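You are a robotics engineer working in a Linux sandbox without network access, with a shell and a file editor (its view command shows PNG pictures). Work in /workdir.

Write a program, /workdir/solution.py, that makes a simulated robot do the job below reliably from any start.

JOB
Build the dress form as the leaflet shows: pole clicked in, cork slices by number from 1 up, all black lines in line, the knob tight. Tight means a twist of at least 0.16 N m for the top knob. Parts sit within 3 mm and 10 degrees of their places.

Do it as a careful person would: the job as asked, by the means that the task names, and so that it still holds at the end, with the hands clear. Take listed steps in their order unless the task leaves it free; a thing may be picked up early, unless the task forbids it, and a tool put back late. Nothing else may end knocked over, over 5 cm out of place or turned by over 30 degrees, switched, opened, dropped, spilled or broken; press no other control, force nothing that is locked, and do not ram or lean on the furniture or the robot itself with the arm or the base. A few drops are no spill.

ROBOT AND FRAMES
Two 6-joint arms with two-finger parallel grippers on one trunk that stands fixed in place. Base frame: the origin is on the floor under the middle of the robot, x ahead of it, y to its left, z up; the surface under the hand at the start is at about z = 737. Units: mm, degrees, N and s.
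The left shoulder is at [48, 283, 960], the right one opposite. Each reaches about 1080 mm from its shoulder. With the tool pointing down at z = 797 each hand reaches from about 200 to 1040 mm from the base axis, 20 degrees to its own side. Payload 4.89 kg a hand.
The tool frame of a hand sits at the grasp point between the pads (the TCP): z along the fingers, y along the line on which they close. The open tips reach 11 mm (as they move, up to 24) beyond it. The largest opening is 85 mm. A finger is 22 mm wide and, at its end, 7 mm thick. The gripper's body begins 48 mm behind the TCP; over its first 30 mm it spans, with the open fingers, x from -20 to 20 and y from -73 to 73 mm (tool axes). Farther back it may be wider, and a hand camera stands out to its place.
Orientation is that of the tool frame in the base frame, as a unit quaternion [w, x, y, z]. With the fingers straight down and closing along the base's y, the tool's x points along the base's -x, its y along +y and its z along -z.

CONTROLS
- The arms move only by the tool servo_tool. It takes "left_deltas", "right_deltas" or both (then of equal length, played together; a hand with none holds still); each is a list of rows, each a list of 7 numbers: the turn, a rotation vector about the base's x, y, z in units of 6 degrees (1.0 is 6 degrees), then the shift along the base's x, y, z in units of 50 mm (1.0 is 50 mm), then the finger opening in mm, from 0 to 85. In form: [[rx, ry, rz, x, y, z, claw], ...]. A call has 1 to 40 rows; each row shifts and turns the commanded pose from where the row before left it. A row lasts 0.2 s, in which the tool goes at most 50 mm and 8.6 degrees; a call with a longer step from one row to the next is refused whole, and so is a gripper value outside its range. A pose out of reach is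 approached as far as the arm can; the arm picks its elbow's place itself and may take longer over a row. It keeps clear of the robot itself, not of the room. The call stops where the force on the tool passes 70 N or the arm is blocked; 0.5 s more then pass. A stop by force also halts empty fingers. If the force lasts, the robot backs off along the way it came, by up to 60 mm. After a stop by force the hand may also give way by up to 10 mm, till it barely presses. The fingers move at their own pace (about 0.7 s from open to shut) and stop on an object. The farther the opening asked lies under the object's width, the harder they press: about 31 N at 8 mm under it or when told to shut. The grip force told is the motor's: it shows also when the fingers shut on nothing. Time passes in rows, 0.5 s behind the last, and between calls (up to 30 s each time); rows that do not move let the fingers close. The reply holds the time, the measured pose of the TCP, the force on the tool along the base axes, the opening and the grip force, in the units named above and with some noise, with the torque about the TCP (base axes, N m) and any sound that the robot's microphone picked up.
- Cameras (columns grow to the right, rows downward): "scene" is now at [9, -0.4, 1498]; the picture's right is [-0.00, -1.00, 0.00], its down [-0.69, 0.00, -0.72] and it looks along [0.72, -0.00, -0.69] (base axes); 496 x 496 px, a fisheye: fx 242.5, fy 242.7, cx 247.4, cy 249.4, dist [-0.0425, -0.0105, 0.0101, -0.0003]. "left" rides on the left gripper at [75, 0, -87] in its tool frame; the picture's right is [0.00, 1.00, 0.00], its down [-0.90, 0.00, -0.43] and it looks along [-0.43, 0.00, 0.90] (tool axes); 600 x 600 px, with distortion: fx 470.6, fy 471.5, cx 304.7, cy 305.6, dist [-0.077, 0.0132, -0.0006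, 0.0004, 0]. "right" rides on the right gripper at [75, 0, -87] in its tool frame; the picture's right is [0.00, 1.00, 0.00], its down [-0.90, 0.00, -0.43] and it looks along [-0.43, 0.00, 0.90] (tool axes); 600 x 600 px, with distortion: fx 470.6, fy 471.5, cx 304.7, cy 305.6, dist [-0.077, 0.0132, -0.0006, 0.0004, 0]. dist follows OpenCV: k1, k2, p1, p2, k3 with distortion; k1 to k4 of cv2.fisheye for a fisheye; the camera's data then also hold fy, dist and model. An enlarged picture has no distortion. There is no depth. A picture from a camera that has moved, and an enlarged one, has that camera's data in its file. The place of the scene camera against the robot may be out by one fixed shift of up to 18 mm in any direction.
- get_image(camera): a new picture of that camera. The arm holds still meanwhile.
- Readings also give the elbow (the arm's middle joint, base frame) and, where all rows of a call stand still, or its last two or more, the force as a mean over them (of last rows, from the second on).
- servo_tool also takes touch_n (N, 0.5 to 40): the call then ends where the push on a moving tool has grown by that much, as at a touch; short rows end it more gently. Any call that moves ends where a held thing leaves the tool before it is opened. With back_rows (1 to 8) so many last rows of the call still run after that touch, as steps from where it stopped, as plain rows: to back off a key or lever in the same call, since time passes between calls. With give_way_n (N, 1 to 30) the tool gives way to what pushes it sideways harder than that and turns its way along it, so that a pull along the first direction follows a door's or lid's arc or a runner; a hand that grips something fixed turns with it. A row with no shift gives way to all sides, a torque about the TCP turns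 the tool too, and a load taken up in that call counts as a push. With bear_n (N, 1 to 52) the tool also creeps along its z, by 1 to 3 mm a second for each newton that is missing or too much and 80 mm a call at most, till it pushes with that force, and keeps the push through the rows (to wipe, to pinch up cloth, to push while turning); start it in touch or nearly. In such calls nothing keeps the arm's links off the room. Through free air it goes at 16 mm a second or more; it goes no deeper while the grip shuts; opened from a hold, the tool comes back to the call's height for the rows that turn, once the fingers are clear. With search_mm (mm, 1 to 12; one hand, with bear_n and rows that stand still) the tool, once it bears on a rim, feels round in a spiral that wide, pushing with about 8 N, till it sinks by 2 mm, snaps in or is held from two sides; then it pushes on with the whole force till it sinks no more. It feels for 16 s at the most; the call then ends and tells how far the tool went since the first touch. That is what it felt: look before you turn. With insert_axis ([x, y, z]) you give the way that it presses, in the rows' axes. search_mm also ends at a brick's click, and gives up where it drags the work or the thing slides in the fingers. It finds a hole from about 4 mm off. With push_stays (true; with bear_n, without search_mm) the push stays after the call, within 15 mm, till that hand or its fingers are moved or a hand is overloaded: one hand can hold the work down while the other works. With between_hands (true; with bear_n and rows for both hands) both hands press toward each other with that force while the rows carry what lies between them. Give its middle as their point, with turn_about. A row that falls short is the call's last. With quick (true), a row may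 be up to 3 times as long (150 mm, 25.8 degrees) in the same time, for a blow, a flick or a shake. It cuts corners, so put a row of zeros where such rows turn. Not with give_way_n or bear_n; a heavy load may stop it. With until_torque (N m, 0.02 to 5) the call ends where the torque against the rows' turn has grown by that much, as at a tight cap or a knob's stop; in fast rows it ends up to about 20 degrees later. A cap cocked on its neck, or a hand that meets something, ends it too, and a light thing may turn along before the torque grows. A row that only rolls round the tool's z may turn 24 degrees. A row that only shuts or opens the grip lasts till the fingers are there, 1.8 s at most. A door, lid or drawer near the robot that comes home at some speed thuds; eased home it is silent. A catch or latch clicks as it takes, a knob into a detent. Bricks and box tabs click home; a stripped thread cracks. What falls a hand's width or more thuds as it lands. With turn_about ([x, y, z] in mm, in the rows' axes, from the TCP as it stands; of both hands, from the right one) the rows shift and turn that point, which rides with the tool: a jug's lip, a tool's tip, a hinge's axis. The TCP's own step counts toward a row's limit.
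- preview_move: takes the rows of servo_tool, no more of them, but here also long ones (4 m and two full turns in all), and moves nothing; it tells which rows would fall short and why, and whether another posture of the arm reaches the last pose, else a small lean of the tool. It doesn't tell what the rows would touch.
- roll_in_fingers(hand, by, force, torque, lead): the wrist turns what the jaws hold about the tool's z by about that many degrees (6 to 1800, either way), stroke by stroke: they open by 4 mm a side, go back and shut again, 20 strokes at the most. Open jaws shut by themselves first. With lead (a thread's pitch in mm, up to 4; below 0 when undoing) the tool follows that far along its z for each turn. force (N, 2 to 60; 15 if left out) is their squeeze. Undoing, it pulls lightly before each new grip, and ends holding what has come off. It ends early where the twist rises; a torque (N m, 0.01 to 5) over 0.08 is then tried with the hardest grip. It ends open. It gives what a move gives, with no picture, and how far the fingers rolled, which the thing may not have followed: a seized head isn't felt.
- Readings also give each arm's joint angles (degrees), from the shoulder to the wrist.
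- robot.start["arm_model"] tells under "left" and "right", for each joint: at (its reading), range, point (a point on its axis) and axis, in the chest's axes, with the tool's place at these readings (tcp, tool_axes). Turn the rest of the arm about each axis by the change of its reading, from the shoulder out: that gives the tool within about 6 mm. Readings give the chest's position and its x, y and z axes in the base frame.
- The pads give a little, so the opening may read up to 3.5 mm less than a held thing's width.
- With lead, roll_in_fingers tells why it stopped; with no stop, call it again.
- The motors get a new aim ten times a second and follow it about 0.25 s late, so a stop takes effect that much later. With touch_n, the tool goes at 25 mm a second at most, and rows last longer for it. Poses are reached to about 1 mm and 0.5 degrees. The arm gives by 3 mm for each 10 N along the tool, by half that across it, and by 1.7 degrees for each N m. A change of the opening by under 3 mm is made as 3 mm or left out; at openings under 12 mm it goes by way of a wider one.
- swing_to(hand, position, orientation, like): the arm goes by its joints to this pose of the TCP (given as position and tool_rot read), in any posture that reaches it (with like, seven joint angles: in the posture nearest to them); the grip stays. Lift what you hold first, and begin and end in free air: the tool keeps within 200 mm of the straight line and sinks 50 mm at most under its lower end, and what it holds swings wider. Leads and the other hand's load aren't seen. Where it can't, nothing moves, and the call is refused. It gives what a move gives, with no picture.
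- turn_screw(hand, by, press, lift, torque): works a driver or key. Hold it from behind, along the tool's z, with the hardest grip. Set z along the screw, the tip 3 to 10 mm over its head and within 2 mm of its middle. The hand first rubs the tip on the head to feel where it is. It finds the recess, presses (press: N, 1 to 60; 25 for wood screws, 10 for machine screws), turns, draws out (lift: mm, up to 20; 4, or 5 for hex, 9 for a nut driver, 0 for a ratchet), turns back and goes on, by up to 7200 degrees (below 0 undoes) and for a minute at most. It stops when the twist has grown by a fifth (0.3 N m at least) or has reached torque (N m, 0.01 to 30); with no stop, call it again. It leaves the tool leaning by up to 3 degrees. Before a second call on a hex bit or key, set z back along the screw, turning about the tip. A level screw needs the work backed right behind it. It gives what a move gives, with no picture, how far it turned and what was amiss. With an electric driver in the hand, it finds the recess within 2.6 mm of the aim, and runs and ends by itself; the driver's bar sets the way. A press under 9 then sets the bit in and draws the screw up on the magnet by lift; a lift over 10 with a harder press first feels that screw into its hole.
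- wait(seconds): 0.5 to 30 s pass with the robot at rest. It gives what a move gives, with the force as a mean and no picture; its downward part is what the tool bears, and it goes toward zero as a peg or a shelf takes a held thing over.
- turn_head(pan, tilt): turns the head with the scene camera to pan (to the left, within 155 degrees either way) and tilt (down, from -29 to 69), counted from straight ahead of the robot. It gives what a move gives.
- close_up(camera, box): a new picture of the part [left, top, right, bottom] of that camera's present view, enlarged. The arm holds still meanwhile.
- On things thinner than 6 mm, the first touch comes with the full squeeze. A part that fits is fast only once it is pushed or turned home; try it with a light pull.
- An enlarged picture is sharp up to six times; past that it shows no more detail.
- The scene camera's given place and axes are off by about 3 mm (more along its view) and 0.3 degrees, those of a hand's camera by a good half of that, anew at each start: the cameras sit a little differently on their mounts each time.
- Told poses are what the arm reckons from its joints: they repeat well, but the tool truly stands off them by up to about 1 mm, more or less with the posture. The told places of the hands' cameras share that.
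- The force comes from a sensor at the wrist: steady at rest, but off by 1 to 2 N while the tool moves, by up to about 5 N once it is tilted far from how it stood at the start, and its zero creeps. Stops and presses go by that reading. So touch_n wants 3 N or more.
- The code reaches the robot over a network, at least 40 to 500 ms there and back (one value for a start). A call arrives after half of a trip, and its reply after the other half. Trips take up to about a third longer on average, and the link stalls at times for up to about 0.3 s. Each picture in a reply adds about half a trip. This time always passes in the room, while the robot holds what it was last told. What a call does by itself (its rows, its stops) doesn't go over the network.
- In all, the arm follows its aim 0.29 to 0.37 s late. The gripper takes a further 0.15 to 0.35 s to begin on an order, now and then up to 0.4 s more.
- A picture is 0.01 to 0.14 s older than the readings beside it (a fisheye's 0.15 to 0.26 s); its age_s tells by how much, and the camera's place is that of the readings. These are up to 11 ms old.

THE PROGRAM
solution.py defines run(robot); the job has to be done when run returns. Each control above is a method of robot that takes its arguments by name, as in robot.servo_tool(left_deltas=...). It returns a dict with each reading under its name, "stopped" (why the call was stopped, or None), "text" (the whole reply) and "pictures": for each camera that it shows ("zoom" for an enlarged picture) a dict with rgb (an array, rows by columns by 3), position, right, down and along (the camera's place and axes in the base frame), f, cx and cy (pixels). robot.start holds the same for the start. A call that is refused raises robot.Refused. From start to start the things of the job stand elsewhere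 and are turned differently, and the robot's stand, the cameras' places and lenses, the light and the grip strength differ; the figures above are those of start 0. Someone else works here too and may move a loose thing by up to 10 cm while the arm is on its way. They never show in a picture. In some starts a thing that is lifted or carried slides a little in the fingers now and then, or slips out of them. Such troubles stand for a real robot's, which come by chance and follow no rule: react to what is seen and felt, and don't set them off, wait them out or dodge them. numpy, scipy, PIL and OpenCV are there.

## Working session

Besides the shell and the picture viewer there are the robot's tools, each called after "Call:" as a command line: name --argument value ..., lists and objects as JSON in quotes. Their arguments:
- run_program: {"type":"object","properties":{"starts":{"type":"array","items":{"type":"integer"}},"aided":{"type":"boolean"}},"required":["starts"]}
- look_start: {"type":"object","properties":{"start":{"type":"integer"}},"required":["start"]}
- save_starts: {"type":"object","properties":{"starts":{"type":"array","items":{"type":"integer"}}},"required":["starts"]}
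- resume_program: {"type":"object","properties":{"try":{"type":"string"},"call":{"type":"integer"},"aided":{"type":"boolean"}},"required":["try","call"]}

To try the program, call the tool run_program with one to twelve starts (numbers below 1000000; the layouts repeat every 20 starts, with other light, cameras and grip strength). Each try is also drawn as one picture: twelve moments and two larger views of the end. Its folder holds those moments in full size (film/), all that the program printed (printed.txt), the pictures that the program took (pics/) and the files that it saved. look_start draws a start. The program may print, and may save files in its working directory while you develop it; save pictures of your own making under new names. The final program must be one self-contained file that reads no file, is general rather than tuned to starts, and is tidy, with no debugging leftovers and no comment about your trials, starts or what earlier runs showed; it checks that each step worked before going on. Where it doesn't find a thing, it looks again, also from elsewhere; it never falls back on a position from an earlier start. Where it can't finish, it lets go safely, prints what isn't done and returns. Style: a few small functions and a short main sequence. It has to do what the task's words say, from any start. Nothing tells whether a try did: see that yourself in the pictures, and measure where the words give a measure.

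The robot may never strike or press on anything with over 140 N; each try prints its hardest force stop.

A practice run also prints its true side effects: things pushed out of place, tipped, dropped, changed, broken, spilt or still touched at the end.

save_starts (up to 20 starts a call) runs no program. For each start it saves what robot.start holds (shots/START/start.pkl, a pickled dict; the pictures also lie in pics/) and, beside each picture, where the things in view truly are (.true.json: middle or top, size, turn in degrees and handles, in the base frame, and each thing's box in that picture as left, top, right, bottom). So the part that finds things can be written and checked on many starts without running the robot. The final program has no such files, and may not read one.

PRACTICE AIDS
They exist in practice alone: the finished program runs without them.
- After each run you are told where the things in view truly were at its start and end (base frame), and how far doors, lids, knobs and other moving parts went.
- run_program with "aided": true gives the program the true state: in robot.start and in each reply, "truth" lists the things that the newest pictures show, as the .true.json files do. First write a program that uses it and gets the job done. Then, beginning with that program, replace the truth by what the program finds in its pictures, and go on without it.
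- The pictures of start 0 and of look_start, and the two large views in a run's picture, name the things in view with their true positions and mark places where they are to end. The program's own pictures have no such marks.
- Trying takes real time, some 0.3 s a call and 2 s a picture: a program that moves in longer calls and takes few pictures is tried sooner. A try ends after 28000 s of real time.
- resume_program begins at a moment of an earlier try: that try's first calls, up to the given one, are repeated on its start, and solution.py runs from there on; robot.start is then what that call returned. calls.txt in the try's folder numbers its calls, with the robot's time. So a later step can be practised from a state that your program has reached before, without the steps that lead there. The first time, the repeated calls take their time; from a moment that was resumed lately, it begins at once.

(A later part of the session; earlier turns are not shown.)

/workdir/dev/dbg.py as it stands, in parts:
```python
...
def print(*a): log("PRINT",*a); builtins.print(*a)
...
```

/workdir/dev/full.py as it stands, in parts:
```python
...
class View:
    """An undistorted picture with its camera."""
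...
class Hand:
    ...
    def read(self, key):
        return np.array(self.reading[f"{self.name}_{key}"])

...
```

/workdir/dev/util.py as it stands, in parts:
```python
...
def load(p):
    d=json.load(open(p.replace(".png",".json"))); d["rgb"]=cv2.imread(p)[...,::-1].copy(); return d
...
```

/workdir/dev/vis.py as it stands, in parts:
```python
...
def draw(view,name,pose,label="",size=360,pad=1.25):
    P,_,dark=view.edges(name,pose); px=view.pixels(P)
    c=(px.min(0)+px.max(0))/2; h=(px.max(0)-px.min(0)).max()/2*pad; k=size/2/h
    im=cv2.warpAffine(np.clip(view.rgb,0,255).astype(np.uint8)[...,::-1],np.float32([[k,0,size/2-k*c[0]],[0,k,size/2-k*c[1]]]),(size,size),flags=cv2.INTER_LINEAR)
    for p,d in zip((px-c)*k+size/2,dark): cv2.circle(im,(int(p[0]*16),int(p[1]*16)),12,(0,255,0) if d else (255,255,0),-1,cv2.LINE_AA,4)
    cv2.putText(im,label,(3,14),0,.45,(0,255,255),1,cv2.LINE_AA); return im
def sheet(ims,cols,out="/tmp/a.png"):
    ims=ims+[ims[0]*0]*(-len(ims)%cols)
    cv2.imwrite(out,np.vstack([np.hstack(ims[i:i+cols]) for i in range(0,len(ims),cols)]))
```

Call:
run_program --starts '[2,4,8,10,12,13,14,15,17,19]' --aided true

```text
start 2: the program ran to its end; ended at 216 s after 106 calls; force stops 0; side effects: none; picture: runs/013_start2/film.png
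truly, at the start (base frame, mm): form foot middle [684.0, 19.0, 766.0], turned -102.0 degrees; wooden collar middle [793.0, 407.0, 774.0], turned -101.0 degrees; cork slice middle [701.0, -136.0, 764.0], turned -88.0 degrees; cork slice middle [838.0, 303.0, 764.0], turned -102.0 degrees; cork slice middle [548.0, -240.0, 764.0], turned -49.0 degrees; cork slice middle [612.0, 186.0, 764.0], turned -84.0 degrees; cork slice middle [588.0, 427.0, 764.0], turned -18.0 degrees; cork slice middle [575.0, -111.0, 764.0], turned -170.0 degrees; cork slice middle [671.0, -269.0, 764.0], turned 81.0 degrees; cork slice middle [714.0, 179.0, 764.0], turned -91.0 degrees; cork slice middle [801.0, -144.0, 764.0], turned -84.0 degrees; cork slice middle [634.0, 302.0, 764.0], turned -86.0 degrees; cork slice middle [827.0, 172.0, 764.0], turned -88.0 degrees; neck piece middle [657.0, 491.0, 757.0], turned 62.0 degrees; flat pole middle [796.0, -333.0, 890.0], turned -94.0 degrees; top knob middle [628.0, -358.0, 768.0], turned -94.0 degrees
truly, at the end (base frame, mm): form foot middle [684.0, 19.0, 766.0], turned -102.0 degrees; wooden collar middle [793.0, 407.0, 774.0], turned -101.0 degrees; cork slice middle [701.0, -136.0, 764.0], turned -88.0 degrees; cork slice middle [838.0, 303.0, 764.0], turned -102.0 degrees; cork slice middle [548.0, -240.0, 764.0], turned -49.0 degrees; cork slice middle [612.0, 186.0, 764.0], turned -84.0 degrees; cork slice middle [588.0, 427.0, 764.0], turned -18.0 degrees; cork slice middle [575.0, -111.0, 764.0], turned -170.0 degrees; cork slice middle [671.0, -269.0, 764.0], turned 81.0 degrees; cork slice middle [714.0, 179.0, 764.0], turned -91.0 degrees; cork slice middle [803.0, -144.0, 764.0], turned -86.0 degrees; cork slice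 middle [634.0, 302.0, 764.0], turned -86.0 degrees; cork slice middle [827.0, 172.0, 764.0], turned -88.0 degrees; neck piece middle [657.0, 491.0, 757.0], turned 62.0 degrees; flat pole middle [794.0, -51.0, 761.0], turned 86.0 degrees; top knob middle [628.0, -358.0, 768.0], turned -94.0 degrees
Trouble with the pole: it slipped out of the fingers.
Trouble with the pole: the fingers missed the pole.
Trouble with the pole: the fingers missed the pole.
Trouble with the pole: the fingers missed the pole.
Trouble with the pole: the fingers missed the pole.
Trouble with the pole: the fingers missed the pole.
Stopped because the pole could not be mounted. Not on the form: the pole, the collar, slice 1, slice 2, slice 3, slice 4, slice 5, slice 6, slice 7, slice 8, slice 9, slice 10, slice 11, the neck, the knob.

start 4: the program ran to its end; ended at 937 s after 386 calls; force stops 0; side effects: none; picture: runs/013_start4/film.png
truly, at the start (base frame, mm): form foot middle [767.0, -7.0, 751.0], turned -89.0 degrees; wooden collar middle [651.0, 431.0, 748.0], turned 120.0 degrees; cork slice middle [809.0, -154.0, 748.0], turned -80.0 degrees; cork slice middle [884.0, 301.0, 748.0], turned -94.0 degrees; cork slice middle [647.0, -270.0, 746.0], turned -79.0 degrees; cork slice middle [616.0, 134.0, 746.0], turned -107.0 degrees; cork slice middle [629.0, 314.0, 748.0], turned -177.0 degrees; cork slice middle [658.0, -146.0, 748.0], turned 125.0 degrees; cork slice middle [846.0, -247.0, 748.0], turned 177.0 degrees; cork slice middle [765.0, 150.0, 748.0], turned -116.0 degrees; cork slice middle [910.0, -147.0, 748.0], turned -76.0 degrees; cork slice middle [772.0, 293.0, 748.0], turned -91.0 degrees; cork slice middle [892.0, 169.0, 748.0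], turned -80.0 degrees; neck piece middle [647.0, 380.0, 751.0], turned 4.0 degrees; flat pole middle [932.0, -335.0, 875.0], turned -86.0 degrees; top knob middle [768.0, -383.0, 752.0], turned -86.0 degrees
truly, at the end (base frame, mm): form foot middle [767.0, -7.0, 751.0], turned -91.0 degrees; wooden collar middle [768.0, -7.0, 788.0], turned 89.0 degrees; cork slice middle [770.0, -7.0, 814.0], turned -90.0 degrees; cork slice middle [770.0, -7.0, 830.0], turned -90.0 degrees; cork slice middle [770.0, -7.0, 846.0], turned -90.0 degrees; cork slice middle [768.0, -6.0, 862.0], turned -90.0 degrees; cork slice middle [767.0, -6.0, 878.0], turned -91.0 degrees; cork slice middle [766.0, -7.0, 894.0], turned -91.0 degrees; cork slice middle [764.0, -7.0, 910.0], turned -90.0 degrees; cork slice middle [763.0, -6.0, 926.0], turned -91.0 degrees; cork slice middle [762.0, -7.0, 942.0], turned -90.0 degrees; cork slice middle [765.0, -6.0, 958.0], turned -90.0 degrees; cork slice middle [767.0, -6.0, 974.0], turned -91.0 degrees; neck piece middle [767.0, -7.0, 993.0], turned 90.0 degrees; top knob middle [767.0, -7.0, 1018.0], turned 147.0 degrees

start 8: the program ran to its end; ended at 759 s after 381 calls; force stops 0; side effects: none; picture: runs/013_start8/film.png
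truly, at the start (base frame, mm): form foot middle [732.0, -103.0, 768.0], turned -100.0 degrees; wooden collar middle [741.0, 366.0, 766.0], turned -33.0 degrees; cork slice middle [718.0, -244.0, 766.0], turned -35.0 degrees; cork slice middle [913.0, 235.0, 766.0], turned -84.0 degrees; cork slice middle [543.0, -332.0, 763.0], turned -82.0 degrees; cork slice middle [622.0, 1.0, 766.0], turned 89.0 degrees; cork slice middle [611.0, 206.0, 766.0], turned 55.0 degrees; cork slice middle [582.0, -211.0, 766.0], turned 103.0 degrees; cork slice middle [724.0, -426.0, 766.0], turned 68.0 degrees; cork slice middle [748.0, 48.0, 766.0], turned -93.0 degrees; cork slice middle [824.0, -277.0, 766.0], turned -86.0 degrees; cork slice middle [730.0, 172.0, 766.0], turned 9.0 degrees; cork slice middle [861.0, 37.0, 766.0], turned -90.0 degrees; neck piece middle [714.0, 338.0, 761.0], turned 1.0 degrees; flat pole middle [813.0, -466.0, 892.0], turned -96.0 degrees; top knob middle [644.0, -486.0, 770.0], turned -96.0 degrees
truly, at the end (base frame, mm): form foot middle [732.0, -103.0, 768.0], turned -100.0 degrees; wooden collar middle [732.0, -103.0, 806.0], turned 80.0 degrees; cork slice middle [734.0, -103.0, 832.0], turned -100.0 degrees; cork slice middle [734.0, -103.0, 848.0], turned -100.0 degrees; cork slice middle [734.0, -103.0, 864.0], turned -100.0 degrees; cork slice middle [733.0, -103.0, 879.0], turned -100.0 degrees; cork slice middle [731.0, -102.0, 895.0], turned -100.0 degrees; cork slice middle [730.0, -103.0, 911.0], turned -100.0 degrees; cork slice middle [728.0, -102.0, 927.0], turned -100.0 degrees; cork slice middle [727.0, -102.0, 943.0], turned -100.0 degrees; cork slice middle [727.0, -102.0, 959.0], turned -100.0 degrees; cork slice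 middle [729.0, -102.0, 975.0], turned -100.0 degrees; cork slice middle [861.0, 37.0, 766.0], turned -89.0 degrees; neck piece middle [713.0, 338.0, 761.0], turned 1.0 degrees; flat pole middle [732.0, -103.0, 900.0], turned -100.0 degrees; top knob middle [644.0, -486.0, 770.0], turned -96.0 degrees
solution.py:701: UserWarning: Gimbal lock detected. Setting third angle to zero since it is not possible to uniquely determine all angles.
  fits = [(*view.fit(n, ways_to_rest(n, place), reach, ANY_WAY if n in SLICES else UPRIGHT), n)
Trouble with slice 11: it slipped out of the fingers.
solution.py:470: UserWarning: Gimbal lock detected. Setting third angle to zero since it is not possible to uniquely determine all angles.
  score, pose = view.fit(name, [guess], reach, free)
Trouble with the neck: the neck is not where it was expected.
Trouble with the neck: the neck is not where it was expected.
Trouble with the neck: the neck is not where it was expected.
Trouble with the neck: the neck is not where it was expected.
Trouble with the neck: the neck is not where it was expected.
Trouble with the neck: the neck is not where it was expected.
Stopped because the neck could not be mounted. Not on the form: the neck, the knob.

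start 10: the program ran to its end; ended at 285 s after 119 calls; force stops 0; side effects: none; picture: runs/013_start10/film.png
truly, at the start (base frame, mm): form foot middle [580.0, -63.0, 758.0], turned -12.0 degrees; wooden collar middle [537.0, 409.0, 756.0], turned 83.0 degrees; cork slice middle [622.0, -218.0, 756.0], turned -83.0 degrees; cork slice middle [750.0, 295.0, 756.0], turned 127.0 degrees; cork slice middle [481.0, -380.0, 756.0], turned -126.0 degrees; cork slice middle [474.0, 64.0, 756.0], turned -88.0 degrees; cork slice middle [442.0, 200.0, 754.0], turned -71.0 degrees; cork slice middle [533.0, -208.0, 756.0], turned -48.0 degrees; cork slice middle [639.0, -337.0, 756.0], turned -57.0 degrees; cork slice middle [607.0, 97.0, 756.0], turned -86.0 degrees; cork slice middle [723.0, -217.0, 756.0], turned -79.0 degrees; cork slice middle [578.0, 231.0, 756.0], turned -81.0 degrees; cork slice middle [720.0, 100.0, 756.0], turned -83.0 degrees; neck piece middle [620.0, 379.0, 749.0], turned -10.0 degrees; flat pole middle [735.0, -406.0, 882.0], turned -89.0 degrees; top knob middle [587.0, -448.0, 760.0], turned -22.0 degrees
truly, at the end (base frame, mm): form foot middle [580.0, -63.0, 758.0], turned -12.0 degrees; wooden collar middle [580.0, -63.0, 796.0], turned -11.0 degrees; cork slice middle [581.0, -60.0, 822.0], turned -11.0 degrees; cork slice middle [750.0, 295.0, 756.0], turned 127.0 degrees; cork slice middle [474.0, 64.0, 756.0], turned -88.0 degrees; cork slice middle [442.0, 200.0, 754.0], turned -71.0 degrees; cork slice middle [533.0, -208.0, 756.0], turned -48.0 degrees; cork slice middle [639.0, -337.0, 756.0], turned -57.0 degrees; cork slice middle [607.0, 97.0, 756.0], turned -86.0 degrees; cork slice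 middle [723.0, -217.0, 756.0], turned -79.0 degrees; cork slice middle [578.0, 231.0, 756.0], turned -81.0 degrees; cork slice middle [720.0, 100.0, 756.0], turned -83.0 degrees; neck piece middle [620.0, 379.0, 749.0], turned -10.0 degrees; flat pole middle [580.0, -63.0, 890.0], turned -12.0 degrees; dress form leaflet middle [905.0, -54.0, 871.0], turned -89.0 degrees; pole board middle [622.0, -317.0, 758.0], turned -89.0 degrees
Trouble with slice 1: no free way for the right hand.
Trouble with slice 1: no free way for the right hand.
Trouble with slice 1: no free way for the right hand.
Trouble with slice 1: no free way for the right hand.
Trouble with slice 1: no free way for the right hand.
Stopped because slice 1 could not be mounted. Not on the form: slice 1, slice 2, slice 3, slice 4, slice 5, slice 6, slice 7, slice 8, slice 9, slice 10, slice 11, the neck, the knob.

start 12: the program ran to its end; ended at 509 s after 259 calls; force stops 0; side effects: none; picture: runs/013_start12/film.png
truly, at the start (base frame, mm): form foot middle [687.0, 154.0, 763.0], turned -86.0 degrees; wooden collar middle [603.0, 629.0, 761.0], turned -74.0 degrees; cork slice middle [672.0, -5.0, 761.0], turned -79.0 degrees; cork slice middle [742.0, 449.0, 761.0], turned -93.0 degrees; cork slice middle [527.0, -117.0, 761.0], turned -70.0 degrees; cork slice middle [526.0, 227.0, 758.0], turned -3.0 degrees; cork slice middle [463.0, 463.0, 759.0], turned 18.0 degrees; cork slice middle [547.0, 6.0, 761.0], turned 32.0 degrees; cork slice middle [647.0, -157.0, 761.0], turned -95.0 degrees; cork slice middle [670.0, 309.0, 761.0], turned 4.0 degrees; cork slice middle [773.0, 2.0, 761.0], turned -75.0 degrees; cork slice middle [590.0, 452.0, 761.0], turned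 -16.0 degrees; cork slice middle [751.0, 318.0, 761.0], turned -79.0 degrees; neck piece middle [569.0, 587.0, 756.0], turned -179.0 degrees; flat pole middle [796.0, -186.0, 887.0], turned -85.0 degrees; top knob middle [605.0, -234.0, 764.0], turned -59.0 degrees
truly, at the end (base frame, mm): form foot middle [687.0, 155.0, 763.0], turned -86.0 degrees; wooden collar middle [688.0, 154.0, 801.0], turned -87.0 degrees; cork slice middle [690.0, 155.0, 826.0], turned -87.0 degrees; cork slice middle [690.0, 155.0, 842.0], turned -86.0 degrees; cork slice middle [690.0, 155.0, 858.0], turned -86.0 degrees; cork slice middle [688.0, 155.0, 874.0], turned -86.0 degrees; cork slice middle [687.0, 155.0, 890.0], turned -86.0 degrees; cork slice middle [686.0, 155.0, 906.0], turned -86.0 degrees; cork slice middle [656.0, -155.0, 761.0], turned -130.0 degrees; cork slice middle [670.0, 309.0, 761.0], turned 4.0 degrees; cork slice middle [773.0, 2.0, 761.0], turned -75.0 degrees; cork slice middle [590.0, 452.0, 761.0], turned -16.0 degrees; cork slice middle [751.0, 318.0, 761.0], turned -79.0 degrees; neck piece middle [569.0, 587.0, 756.0], turned -179.0 degrees; flat pole middle [687.0, 155.0, 895.0], turned -86.0 degrees; top knob middle [606.0, -234.0, 764.0], turned -59.0 degrees
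solution.py:701: UserWarning: Gimbal lock detected. Setting third angle to zero since it is not possible to uniquely determine all angles.
  fits = [(*view.fit(n, ways_to_rest(n, place), reach, ANY_WAY if n in SLICES else UPRIGHT), n)
Trouble with slice 7: no free way for the right hand.
Trouble with slice 7: no free way for the right hand.
Trouble with slice 7: no free way for the right hand.
Trouble with slice 7: no free way for the right hand.
Trouble with slice 7: no free way for the right hand.
Trouble with slice 7: no free way for the right hand.
Stopped because slice 7 could not be mounted. Not on the form: slice 7, slice 8, slice 9, slice 10, slice 11, the neck, the knob.

start 13: the program ran to its end; ended at 189 s after 89 calls; force stops 0; side effects: df collar is still touched; picture: runs/013_start13/film.png
truly, at the start (base frame, mm): form foot middle [744.0, 85.0, 763.0], turned -85.0 degrees; wooden collar middle [566.0, 532.0, 758.0], turned -170.0 degrees; cork slice middle [725.0, -65.0, 761.0], turned -76.0 degrees; cork slice middle [826.0, 477.0, 761.0], turned -15.0 degrees; cork slice middle [613.0, -180.0, 761.0], turned -146.0 degrees; cork slice middle [578.0, 237.0, 761.0], turned -83.0 degrees; cork slice middle [522.0, 420.0, 761.0], turned -107.0 degrees; cork slice middle [581.0, -41.0, 761.0], turned 51.0 degrees; cork slice middle [788.0, -228.0, 761.0], turned -118.0 degrees; cork slice middle [709.0, 227.0, 761.0], turned 175.0 degrees; cork slice middle [825.0, -53.0, 761.0], turned -72.0 degrees; cork slice middle [637.0, 400.0, 761.0], turned -179.0 degrees; cork slice middle [807.0, 264.0, 761.0], turned -78.0 degrees; neck piece middle [601.0, 566.0, 754.0], turned 43.0 degrees; flat pole middle [858.0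, -240.0, 887.0], turned -82.0 degrees; top knob middle [676.0, -281.0, 765.0], turned -130.0 degrees
truly, at the end (base frame, mm): form foot middle [744.0, 85.0, 763.0], turned -85.0 degrees; wooden collar middle [567.0, 531.0, 804.0], turned -170.0 degrees; cork slice middle [725.0, -65.0, 761.0], turned -76.0 degrees; cork slice middle [826.0, 477.0, 761.0], turned -15.0 degrees; cork slice middle [613.0, -180.0, 761.0], turned -146.0 degrees; cork slice middle [578.0, 237.0, 761.0], turned -83.0 degrees; cork slice middle [522.0, 420.0, 761.0], turned -107.0 degrees; cork slice middle [581.0, -41.0, 761.0], turned 51.0 degrees; cork slice middle [788.0, -228.0, 761.0], turned -118.0 degrees; cork slice middle [709.0, 227.0, 761.0], turned 175.0 degrees; cork slice middle [825.0, -53.0, 761.0], turned -72.0 degrees; cork slice middle [637.0, 400.0, 761.0], turned -179.0 degrees; cork slice middle [807.0, 264.0, 761.0], turned -78.0 degrees; neck piece middle [601.0, 566.0, 754.0], turned 43.0 degrees; flat pole middle [744.0, 85.0, 895.0], turned -85.0 degrees; top knob middle [676.0, -281.0, 765.0], turned -130.0 degrees
solution.py:701: UserWarning: Gimbal lock detected. Setting third angle to zero since it is not possible to uniquely determine all angles.
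  fits = [(*view.fit(n, ways_to_rest(n, place), reach, ANY_WAY if n in SLICES else UPRIGHT), n)
solution.py:470: UserWarning: Gimbal lock detected. Setting third angle to zero since it is not possible to uniquely determine all angles.
  score, pose = view.fit(name, [guess], reach, free)
Trouble with the collar: no room to set the collar down.
Trouble with the collar: no room to set the collar down.
Trouble with the collar: no room to set the collar down.
Trouble with the collar: no room to set the collar down.
Trouble with the collar: no room to set the collar down.
Trouble with the collar: no room to set the collar down.
Stopped because the collar could not be mounted. Not on the form: the collar, slice 1, slice 2, slice 3, slice 4, slice 5, slice 6, slice 7, slice 8, slice 9, slice 10, slice 11, the neck, the knob.

start 14: the program ran to its end; ended at 249 s after 116 calls; force stops 0; side effects: df slice1 is still touched; picture: runs/013_start14/film.png
truly, at the start (base frame, mm): form foot middle [798.0, 43.0, 756.0], turned -92.0 degrees; wooden collar middle [782.0, 525.0, 754.0], turned -60.0 degrees; cork slice middle [762.0, -87.0, 754.0], turned 17.0 degrees; cork slice middle [926.0, 365.0, 754.0], turned -4.0 degrees; cork slice middle [639.0, -205.0, 754.0], turned -138.0 degrees; cork slice middle [644.0, 199.0, 754.0], turned 154.0 degrees; cork slice middle [647.0, 324.0, 754.0], turned -38.0 degrees; cork slice middle [621.0, -84.0, 752.0], turned 72.0 degrees; cork slice middle [776.0, -220.0, 754.0], turned -47.0 degrees; cork slice middle [791.0, 210.0, 754.0], turned -88.0 degrees; cork slice middle [891.0, -109.0, 754.0], turned -81.0 degrees; cork slice middle [786.0, 347.0, 754.0], turned 68.0 degrees; cork slice middle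 [904.0, 208.0, 754.0], turned -85.0 degrees; neck piece middle [687.0, 440.0, 757.0], turned 144.0 degrees; flat pole middle [894.0, -298.0, 881.0], turned -91.0 degrees; top knob middle [660.0, -329.0, 758.0], turned 117.0 degrees
truly, at the end (base frame, mm): form foot middle [798.0, 44.0, 756.0], turned -93.0 degrees; wooden collar middle [798.0, 43.0, 794.0], turned 87.0 degrees; cork slice middle [763.0, -87.0, 799.0], turned 17.0 degrees; cork slice middle [926.0, 365.0, 754.0], turned -4.0 degrees; cork slice middle [639.0, -205.0, 754.0], turned -138.0 degrees; cork slice middle [644.0, 199.0, 754.0], turned 154.0 degrees; cork slice middle [647.0, 324.0, 754.0], turned -38.0 degrees; cork slice middle [776.0, -220.0, 754.0], turned -47.0 degrees; cork slice middle [791.0, 210.0, 754.0], turned -88.0 degrees; cork slice middle [891.0, -109.0, 754.0], turned -81.0 degrees; cork slice middle [786.0, 347.0, 754.0], turned 68.0 degrees; cork slice middle [904.0, 208.0, 754.0], turned -85.0 degrees; neck piece middle [687.0, 440.0, 757.0], turned 144.0 degrees; flat pole middle [798.0, 44.0, 889.0], turned -93.0 degrees; top knob middle [660.0, -329.0, 758.0], turned 117.0 degrees; pole board middle [785.0, -203.0, 756.0], turned -91.0 degrees
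Trouble with slice 1: no free way for the left hand.
Trouble with slice 1: no free way for the left hand.
Trouble with slice 1: no free way for the left hand.
Trouble with slice 1: no free way for the left hand.
Trouble with slice 1: no free way for the left hand.
Trouble with slice 1: no free way for the left hand.
Stopped because slice 1 could not be mounted. Not on the form: slice 1, slice 2, slice 3, slice 4, slice 5, slice 6, slice 7, slice 8, slice 9, slice 10, slice 11, the neck, the knob.

start 15: the program ran to its end; ended at 315 s after 154 calls; force stops 0; side effects: none; picture: runs/013_start15/film.png
truly, at the start (base frame, mm): form foot middle [751.0, 61.0, 758.0], turned -90.0 degrees; wooden collar middle [583.0, 498.0, 754.0], turned 2.0 degrees; cork slice middle [728.0, -101.0, 756.0], turned -30.0 degrees; cork slice middle [802.0, 358.0, 756.0], turned -92.0 degrees; cork slice middle [619.0, -213.0, 756.0], turned -88.0 degrees; cork slice middle [574.0, 136.0, 756.0], turned -140.0 degrees; cork slice middle [611.0, 306.0, 756.0], turned -29.0 degrees; cork slice middle [610.0, -82.0, 756.0], turned 54.0 degrees; cork slice middle [735.0, -226.0, 756.0], turned -106.0 degrees; cork slice middle [703.0, 214.0, 756.0], turned -81.0 degrees; cork slice middle [846.0, -88.0, 756.0], turned -74.0 degrees; cork slice middle [728.0, 349.0, 756.0], turned 99.0 degrees; cork slice middle [815.0, 227.0, 756.0], turned -78.0 degrees; neck piece middle [649.0, 492.0, 749.0], turned -56.0 degrees; flat pole middle [875.0, -275.0, 882.0], turned -84.0 degrees; top knob middle [714.0, -330.0, 760.0], turned -84.0 degrees
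truly, at the end (base frame, mm): form foot middle [751.0, 61.0, 758.0], turned -90.0 degrees; wooden collar middle [583.0, 498.0, 754.0], turned 2.0 degrees; cork slice middle [728.0, -101.0, 756.0], turned -29.0 degrees; cork slice middle [802.0, 358.0, 756.0], turned -92.0 degrees; cork slice middle [619.0, -213.0, 756.0], turned -88.0 degrees; cork slice middle [574.0, 136.0, 756.0], turned -140.0 degrees; cork slice middle [611.0, 306.0, 756.0], turned -29.0 degrees; cork slice middle [610.0, -82.0, 756.0], turned 54.0 degrees; cork slice middle [735.0, -226.0, 756.0], turned -106.0 degrees; cork slice middle [703.0, 214.0, 756.0], turned -81.0 degrees; cork slice middle [846.0, -88.0, 756.0], turned -73.0 degrees; cork slice middle [728.0, 349.0, 756.0], turned 99.0 degrees; cork slice middle [815.0, 227.0, 756.0], turned -78.0 degrees; neck piece middle [649.0, 492.0, 749.0], turned -56.0 degrees; flat pole middle [751.0, 61.0, 890.0], turned -90.0 degrees; top knob middle [714.0, -330.0, 760.0], turned -83.0 degrees
solution.py:701: UserWarning: Gimbal lock detected. Setting third angle to zero since it is not possible to uniquely determine all angles.
  fits = [(*view.fit(n, ways_to_rest(n, place), reach, ANY_WAY if n in SLICES else UPRIGHT), n)
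solution.py:470: UserWarning: Gimbal lock detected. Setting third angle to zero since it is not possible to uniquely determine all angles.
  score, pose = view.fit(name, [guess], reach, free)
Trouble with the collar: the collar is not where it was expected.
Trouble with the collar: the collar is not where it was expected.
Trouble with the collar: the collar is not where it was expected.
Trouble with the collar: the collar is not where it was expected.
Trouble with the collar: the collar is not where it was expected.
Trouble with the collar: the collar is not where it was expected.
Stopped because the collar could not be mounted. Not on the form: the collar, slice 1, slice 2, slice 3, slice 4, slice 5, slice 6, slice 7, slice 8, slice 9, slice 10, slice 11, the neck, the knob.

start 17: the program ran to its end; ended at 226 s after 107 calls; force stops 0; side effects: none; picture: runs/013_start17/film.png
truly, at the start (base frame, mm): form foot middle [821.0, 35.0, 754.0], turned -88.0 degrees; wooden collar middle [863.0, 418.0, 762.0], turned -1.0 degrees; cork slice middle [794.0, -130.0, 752.0], turned -85.0 degrees; cork slice middle [966.0, 352.0, 751.0], turned 49.0 degrees; cork slice middle [683.0, -259.0, 752.0], turned -88.0 degrees; cork slice middle [655.0, 175.0, 752.0], turned 43.0 degrees; cork slice middle [644.0, 416.0, 752.0], turned -36.0 degrees; cork slice middle [635.0, -123.0, 752.0], turned -69.0 degrees; cork slice middle [806.0, -241.0, 752.0], turned 69.0 degrees; cork slice middle [798.0, 182.0, 752.0], turned -86.0 degrees; cork slice middle [895.0, -133.0, 752.0], turned -81.0 degrees; cork slice middle [800.0, 315.0, 752.0], turned -94.0 degrees; cork slice middle [911.0, 184.0, 752.0], turned -83.0 degrees; neck piece middle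 [721.0, 464.0, 745.0], turned -42.0 degrees; flat pole middle [899.0, -322.0, 878.0], turned -91.0 degrees; top knob middle [705.0, -348.0, 756.0], turned -91.0 degrees
truly, at the end (base frame, mm): form foot middle [821.0, 35.0, 754.0], turned -88.0 degrees; wooden collar middle [874.0, 394.0, 762.0], turned -90.0 degrees; cork slice middle [794.0, -130.0, 752.0], turned -85.0 degrees; cork slice middle [966.0, 352.0, 751.0], turned 49.0 degrees; cork slice middle [683.0, -259.0, 752.0], turned -88.0 degrees; cork slice middle [655.0, 176.0, 752.0], turned 43.0 degrees; cork slice middle [644.0, 416.0, 752.0], turned -36.0 degrees; cork slice middle [635.0, -123.0, 752.0], turned -69.0 degrees; cork slice middle [807.0, -241.0, 752.0], turned 69.0 degrees; cork slice middle [798.0, 182.0, 752.0], turned -86.0 degrees; cork slice middle [895.0, -133.0, 752.0], turned -81.0 degrees; cork slice middle [800.0, 315.0, 752.0], turned -94.0 degrees; cork slice middle [911.0, 184.0, 752.0], turned -83.0 degrees; neck piece middle [721.0, 464.0, 745.0], turned -42.0 degrees; flat pole middle [821.0, 35.0, 886.0], turned -88.0 degrees; top knob middle [705.0, -348.0, 756.0], turned -91.0 degrees
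Trouble with the collar: no free way for the left hand.
Trouble with the collar: no free way for the left hand.
Trouble with the collar: no free way for the left hand.
Trouble with the collar: no free way for the left hand.
Trouble with the collar: no free way for the left hand.
Trouble with the collar: no free way for the left hand.
Stopped because the collar could not be mounted. Not on the form: the collar, slice 1, slice 2, slice 3, slice 4, slice 5, slice 6, slice 7, slice 8, slice 9, slice 10, slice 11, the neck, the knob.

start 19: the program ran to its end; ended at 1004 s after 390 calls; force stops 0; side effects: none; picture: runs/013_start19/film.png
truly, at the start (base frame, mm): form foot middle [716.0, 135.0, 760.0], turned -83.0 degrees; wooden collar middle [597.0, 589.0, 758.0], turned 45.0 degrees; cork slice middle [665.0, 2.0, 758.0], turned -1.0 degrees; cork slice middle [763.0, 490.0, 758.0], turned -44.0 degrees; cork slice middle [564.0, -100.0, 758.0], turned 122.0 degrees; cork slice middle [485.0, 242.0, 756.0], turned 172.0 degrees; cork slice middle [522.0, 368.0, 758.0], turned 91.0 degrees; cork slice middle [571.0, 5.0, 758.0], turned 115.0 degrees; cork slice middle [715.0, -192.0, 758.0], turned -7.0 degrees; cork slice middle [671.0, 275.0, 758.0], turned 20.0 degrees; cork slice middle [786.0, -11.0, 758.0], turned -74.0 degrees; cork slice middle [634.0, 425.0, 758.0], turned -89.0 degrees; cork slice middle [758.0, 305.0, 758.0], turned -78.0 degrees; neck piece middle [522.0, 499.0, 761.0], turned -114.0 degrees; flat pole middle [814.0, -198.0, 884.0], turned -84.0 degrees; top knob middle [631.0, -250.0, 761.0], turned 74.0 degrees
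truly, at the end (base frame, mm): form foot middle [716.0, 135.0, 760.0], turned -83.0 degrees; wooden collar middle [716.0, 135.0, 797.0], turned -83.0 degrees; cork slice middle [719.0, 135.0, 823.0], turned -82.0 degrees; cork slice middle [718.0, 135.0, 839.0], turned -82.0 degrees; cork slice middle [719.0, 135.0, 855.0], turned -82.0 degrees; cork slice middle [717.0, 136.0, 871.0], turned -83.0 degrees; cork slice middle [716.0, 135.0, 887.0], turned -83.0 degrees; cork slice middle [715.0, 135.0, 903.0], turned -83.0 degrees; cork slice middle [712.0, 135.0, 919.0], turned -82.0 degrees; cork slice middle [711.0, 134.0, 935.0], turned -83.0 degrees; cork slice middle [712.0, 134.0, 951.0], turned -83.0 degrees; cork slice middle [714.0, 135.0, 967.0], turned -82.0 degrees; cork slice middle [716.0, 135.0, 983.0], turned -82.0 degrees; neck piece middle [716.0, 135.0, 1002.0], turned 97.0 degrees; top knob middle [716.0, 135.0, 1027.0], turned -84.0 degrees
```

```bash
cd /workdir; for s in 10 12 14 17; do echo == $s; grep -m1 -B7 "no free way" runs/013_start$s/log.txt | cut -c1-150; done; echo == 8;  grep -m1 -B5 -A6 "left the tool" runs/013_start8/log.txt | cut -c1-170; grep -E "neck" runs/013_start8/log.txt | cut -c1-170 | head -7; echo == 15; grep -E "collar" runs/013_start15/log.txt | cut -c1-170 | head -6; echo == 2;  grep -m1 -B3 -A1 "left the tool" runs/013_start2/log.txt | cut -c1-220
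```

```text
== 10
114   264   313 LOWER right:1 816.5875907721488
115   266   314    . r 2  [589.5, -61.6, 1057.8] F [-0.3, -1.3, 0.0] w 58.0 34.4 
116   276   327    . r 35 {'touch_n': 6} [590.0, -61.9, 841.1] F [-0.1, -1.5, 2.1] w 58.0 34.7 stopped in row 35 (right hand): the force on the tool c
116   276   327   -> lower -0.9
117   277   328    . r 1  [590.0, -62.0, 841.1] F [-0.1, -1.3, 0.7] w 72.5 0.0 
118   279   330    . r 3  [644.9, -73.5, 881.2] F [-0.4, -1.2, -0.1] w 72.5 0.1 
118   279   330 SURVEY
118   279   331   !! survey no free way for the right hand
== 12
251   498   535    . r 3  [655.9, -156.0, 848.6] F [-1.3, 0.2, -0.8] w 66.5 0.1 
251   498   535 SURVEY
252   501   537    . r 13  [399.6, -300.9, 1300.2] F [-0.9, 0.2, -0.7] w 66.5 0.1 
255   501   538 SEARCH 7
256   504   540    . r 9  [641.2, -157.9, 1078.1] F [-0.9, -0.2, -0.3] w 85.2 0.1 
257   504   541   FIT g 7 0.99 [ 660.2 -158.5  753.3] [-129.8    0.1   -0.1] moved [-5.8 -0.5 -0. ] err [ 1.5 -1.2  0.3] yaw 0.2 tilt 0.1/0
257   504   541 TAKE 7 right [ 652.4 -162.3  778.4] [ 50.2 -54.  180. ] w53/71
257   504   541   !! take no free way for the right hand
== 14
110   238   287    . l 7  [702.9, -108.1, 811.0] F [-1.3, 1.2, 0.2] w 78.0 0.0 
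111   238   288   FIT take 1 0.93 [763.8 -89.1 746.4] [17.2  0.1 -0.1] moved [-1.1  1.5  1. ] err [ 1.3 -0.4  0.4] yaw 0.2 tilt 0.1/0
112   239   289    . l 2  [722.0, -100.2, 796.0] F [-1.0, 1.8, 0.2] w 78.0 0.2 
113   242   290    . l 7 {'touch_n': 7} [757.1, -89.7, 769.6] F [-1.2, 1.4, 0.5] w 78.0 0.1 
114   244   293    . l 1  [757.9, -90.0, 769.6] F [-1.3, 1.3, 0.0] w 57.2 33.5 
115   245   294    . l 2  [757.5, -89.2, 814.6] F [-1.0, 1.4, -0.1] w 57.2 33.7 
115   245   294 THREAD left:1
115   245   294   !! thread no free way for the left hand
== 17
 98   209   263    . l 16  [399.7, 299.0, 1300.6] F [0.6, 1.6, -0.1] w 45.3 0.1 
101   209   266 SEARCH collar
102   213   268    . l 13  [880.8, 404.9, 1068.9] F [0.3, 0.5, -0.3] w 85.2 0.1 
103   213   269   FIT g collar 0.76 [874.3 393.8 743.8] [90.2  0.   0. ] moved [-31.7 -10.2  -0.3] err [ 0.3 -0.2 -0.2] yaw -179.8 tilt 0.0/0
104   220   273    . l 25  [822.0, 7.6, 1064.6] F [-0.8, 0.2, -0.8] w 85.2 0.0 
105   220   274   FIT pin_for pin 0.56 [ 821.8   34.8 1001.1] [-88.7   0.    0. ] moved [1.4 0.3 0. ] err [  0.8  -0.2 124.6] yaw -0.7 tilt 0.0/0
105   220   274 TAKE collar left [874.3 383.4 776. ] [ 90.2 -54.  180. ] w32/50
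105   220   274   !! take no free way for the left hand
== 8
331   673   706    . l 2  [859.3, 82.5, 810.7] F [-0.2, 0.3, -0.9] w 60.0 0.1 
332   675   708    . l 7 {'touch_n': 7} [861.0, 47.4, 783.6] F [-0.7, 0.0, -0.8] w 60.0 0.1 
333   678   709    . l 1  [861.0, 47.4, 783.6] F [-0.8, -0.1, -1.0] w 39.6 33.6 
334   679   710    . l 2  [860.9, 47.4, 828.7] F [-0.6, -0.1, -1.7] w 39.6 33.7 
334   679   710 THREAD left:11
335   680   711    . l 12  [861.4, 47.7, 964.2] F [-0.2, 0.1, -0.9] w 0.0 8.4 stopped in row 4 (left hand): the held thing left the tool; the commanded pose is now the me
335   680   711   !! thread it slipped out of the fingers
335   680   711 PRINT Trouble with slice 11: it slipped out of the fingers.
336   682   712    . l 5  [740.3, -42.2, 1055.3] F [0.0, 0.3, -2.0] w 85.2 0.1 
337   682   713   FIT check_seated 11 0.37 [ 731.3 -102.1  985.3] [-100.1    0.     0. ] moved [1.2 0.1 2.3] err [-129.5 -139.2  227.3] yaw -11.1 tilt 0.0/0
337   682   713 MOUNT neck
337   682   713 SHIFT neck
 52   110   183 SEARCH neck
 55   116   188   FIT g neck 0.96 [712.  325.4 761.4] [91.1 90.   0. ] moved [-14.   -8.6  10.7] err [-2.2 -1.6  0.4] yaw 43.2 tilt 90.0/90
337   682   713 MOUNT neck
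337   682   713 SHIFT neck
337   682   713 TAKE neck left [711.4 354.4 775.9] [ 91.1  45.  180. ] w27/45
339   690   717   FIT take neck 0.36 [713.8 326.3 761.4] [91.9 90.   0. ] moved [ 1.8  0.9 -0.1] err [ 0.5 -0.7  0.4] yaw 44.0 tilt 90.0/90
339   690   717   !! take the neck is not where it was expected
== 15
 51   126   186   FIT g collar 0.84 [583.4 478.8 747.4] [91.6 90.   0. ] moved [ -4.6 -23.2  12.8] err [-0.1 -1.2 -6.6] yaw 126.1 tilt 90.0/90
109   225   276 MOUNT collar
109   225   276 SHIFT collar
109   225   276 TAKE collar left [582.6 507.5 763.1] [ 91.6  45.  180. ] w32/50
112   233   282   FIT take collar 0.43 [583.3 479.6 752.5] [91.7 90.   0. ] moved [-0.1  0.8  1. ] err [-0.2 -0.4 -1.5] yaw 126.2 tilt 90.0/90
112   233   282   !! take the collar is not where it was expected
== 2
 67   153   209    . r 1  [783.6, -332.5, 852.3] F [0.2, 3.1, -3.0] w 14.1 34.6 
 68   154   211    . r 2  [782.9, -331.9, 897.4] F [0.4, 2.3, -4.8] w 14.1 34.4 
 68   154   211 SEAT_POLE right:pole
 69   156   213    . r 9  [702.0, -70.5, 897.8] F [0.7, 2.5, -3.9] w 0.0 24.9 stopped in row 7 (right hand): the held thing left the tool; the commanded pose is now the measured one
 69   156   213   !! seat_pole it slipped out of the fingers
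```

```bash
cd /workdir && cat dev/vis.py dev/util.py | head -60; ls runs/013_start8/pics | sed -n '1,5p;100,104p'; cat > dev/show.py <<'E'
#!/usr/bin/env python3
# show.py run_start:call ...   draws the logged fits on their pictures
import sys,glob,pickle; sys.path[:0]=["/workdir/dev","/workdir"]
from full import *; from vis import *; from util import load
def fits(d):
    f=open(d+"/fits.pkl","rb"); R=[]
    while True:
        try: R.append(pickle.load(f))
        except EOFError: return R
def pic(d,n):
    calls=[l for l in open(d+"/calls.txt").read().split("\n") if l.strip()]
    k=sum("close_up" in l for l in calls if l.split()[0].rstrip(":.").isdigit() and int(l.split()[0].rstrip(":."))<=n)
    return load(sorted(glob.glob(d+"/pics/*_zoom.png"))[k-1])
def view(d,n):
    p=pic(d,n); F=[r for r in fits(d) if r[0]==n]
    return View(p,F[0][5]-p["position"] if F else 0),F
if __name__=="__main__":
    ims=[]
    for a in sys.argv[1:]:
        r,ns=a.split(":"); r,s=r.split("_"); d=f"/workdir/runs/{r}_start{s}"
        for n in ns.split(","):
            v,F=view(d,int(n))
            if F: f=max(F,key=lambda f:f[3]); ims.append(draw(v,f[2],f[4],f"{s}:{n} {f[1]} {f[2]} {f[3]:.2f}",350))
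            else: ims.append(cv2.resize(np.uint8(v.rgb[...,::-1]),(350,350),interpolation=cv2.INTER_AREA))
    sheet(ims,min(4,len(ims)))
E
chmod +x dev/show.py; head -5 runs/013_start8/calls.txt | cut -c1-150; dev/show.py 013_8:55,339,337,327 013_15:51,112 013_2:74 013_13:87
```

```text
import numpy as np, cv2
def draw(view,name,pose,label="",size=360,pad=1.25):
    P,_,dark=view.edges(name,pose); px=view.pixels(P)
    c=(px.min(0)+px.max(0))/2; h=(px.max(0)-px.min(0)).max()/2*pad; k=size/2/h
    im=cv2.warpAffine(np.clip(view.rgb,0,255).astype(np.uint8)[...,::-1],np.float32([[k,0,size/2-k*c[0]],[0,k,size/2-k*c[1]]]),(size,size),flags=cv2.INTER_LINEAR)
    for p,d in zip((px-c)*k+size/2,dark): cv2.circle(im,(int(p[0]*16),int(p[1]*16)),12,(0,255,0) if d else (255,255,0),-1,cv2.LINE_AA,4)
    cv2.putText(im,label,(3,14),0,.45,(0,255,255),1,cv2.LINE_AA); return im
def sheet(ims,cols,out="/tmp/a.png"):
    ims=ims+[ims[0]*0]*(-len(ims)%cols)
    cv2.imwrite(out,np.vstack([np.hstack(ims[i:i+cols]) for i in range(0,len(ims),cols)]))
import json, cv2, numpy as np, pickle
from scipy.spatial.transform import Rotation as Rot
def load(p):
    d=json.load(open(p.replace(".png",".json"))); d["rgb"]=cv2.imread(p)[...,::-1].copy(); return d
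def proj(c,P):
    P=np.asarray(P,float); sh=P.shape[:-1]
    q=(P.reshape(-1,3)-c["position"])@np.array([c["right"],c["down"],c["along"]]).T
    x,y=q[:,0]/q[:,2],q[:,1]/q[:,2]; r2=x*x+y*y
    if c.get("model")=="fisheye":
        k=c["dist"]; r=np.sqrt(r2)+1e-12; t=np.arctan(r); s=t*(1+k[0]*t**2+k[1]*t**4+k[2]*t**6+k[3]*t**8)/r; x,y=x*s,y*s
    elif "dist" in c:
        k1,k2,p1,p2,k3=c["dist"]; s=1+k1*r2+k2*r2**2+k3*r2**3
        x,y=x*s+2*p1*x*y+p2*(r2+2*x*x),y*s+p1*(r2+2*y*y)+2*p2*x*y
    return np.c_[c["f"]*x+c["cx"],c.get("fy",c["f"])*y+c["cy"]].reshape(*sh,2)
def plane(c,o,u,v,us,vs):
    P=np.array(o)+np.array(u)*us[None,:,None]+np.array(v)*vs[:,None,None]
    m=proj(c,P).astype(np.float32)
    return cv2.remap(c["rgb"],m,None,cv2.INTER_LINEAR)
def fk(m,q,chest=(0,0,960)):
    R=Rot.identity(); t=np.zeros(3); pts=[]
    for a,p,ax,qq in zip(m["at"],m["point"],m["axis"],q):
        pts.append(R.apply(p)+t+chest)
        r=Rot.from_rotvec(np.array(ax)*(qq-a),degrees=True)
        t=t+R.apply(np.array(p)-r.apply(p)); R=R*r
    return np.array(pts),R.apply(m["tcp"])+t+chest
000_left.json
000_left.png
000_right.json
000_right.png
000_scene.json
172_zoom.png
175_zoom.json
175_zoom.png
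181_zoom.json
181_zoom.png
1 1.1 s turn_head
2 4.1 s servo_tool
3 6.5 s servo_tool
4 6.6 s close_up
5 6.8 s close_up
```

View /tmp/a.png

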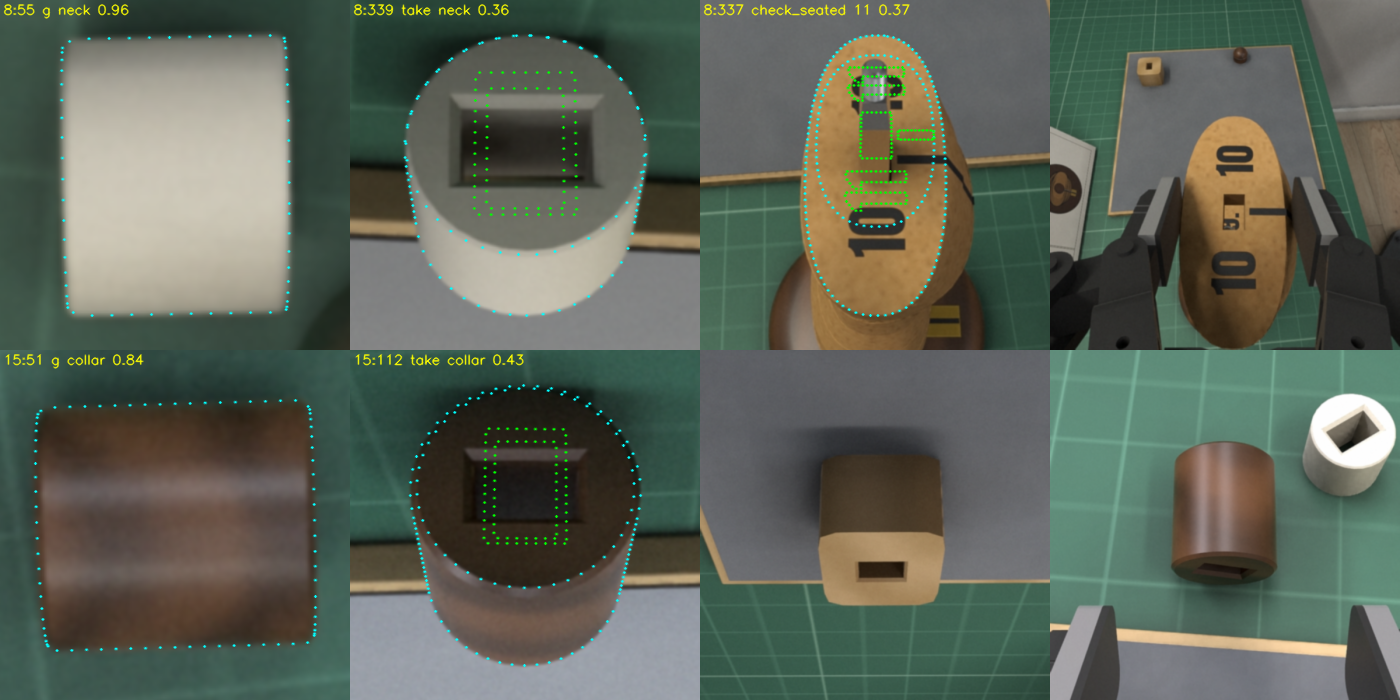

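```bash
cd /workdir && python3 - <<'E'
import sys; sys.path[:0]=["dev"]
from show import *
ims=[]
for d,n,box,g in (("013_start13",87,(.2,.3,.7,.8),.55),("013_start15",112,(.2,.25,.8,.85),.55),("013_start8",339,(.2,.25,.8,.85),1)):
    im=pic("runs/"+d,n)["rgb"][...,::-1]; h=len(im); x0,y0,x1,y1=[int(v*h) for v in box]
    ims.append(cv2.resize(np.uint8(255*(im[y0:y1,x0:x1]/255)**g),(460,460),interpolation=cv2.INTER_CUBIC))
sheet(ims,3)
import json
for s in (8,12,13,15):
    for t in json.load(open(f"shots/{s}/pics/000_scene.true.json"))["things"]:
        if t["tilt"]>45: print(s,t)
E
```

```text
8 {'name': 'neck piece', 'centre': [714.0, 338.0, 761.0], 'size': [27.0, 26.0, 22.0], 'yaw': 1.0, 'tilt': 90, 'foot_top_z': [748.0, 774.0]}
12 {'name': 'neck piece', 'centre': [569.0, 587.0, 756.0], 'size': [27.0, 26.0, 22.0], 'yaw': -179.0, 'tilt': 90, 'foot_top_z': [743.0, 770.0]}
13 {'name': 'wooden collar', 'centre': [566.0, 532.0, 758.0], 'size': [32.0, 31.0, 36.0], 'yaw': -170.0, 'tilt': 90, 'foot_top_z': [738.0, 779.0], 'box': [131, 277, 142, 286]}
15 {'name': 'wooden collar', 'centre': [583.0, 498.0, 754.0], 'size': [32.0, 31.0, 36.0], 'yaw': 2.0, 'tilt': 90, 'foot_top_z': [738.0, 769.0], 'box': [150, 276, 161, 284]}
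```

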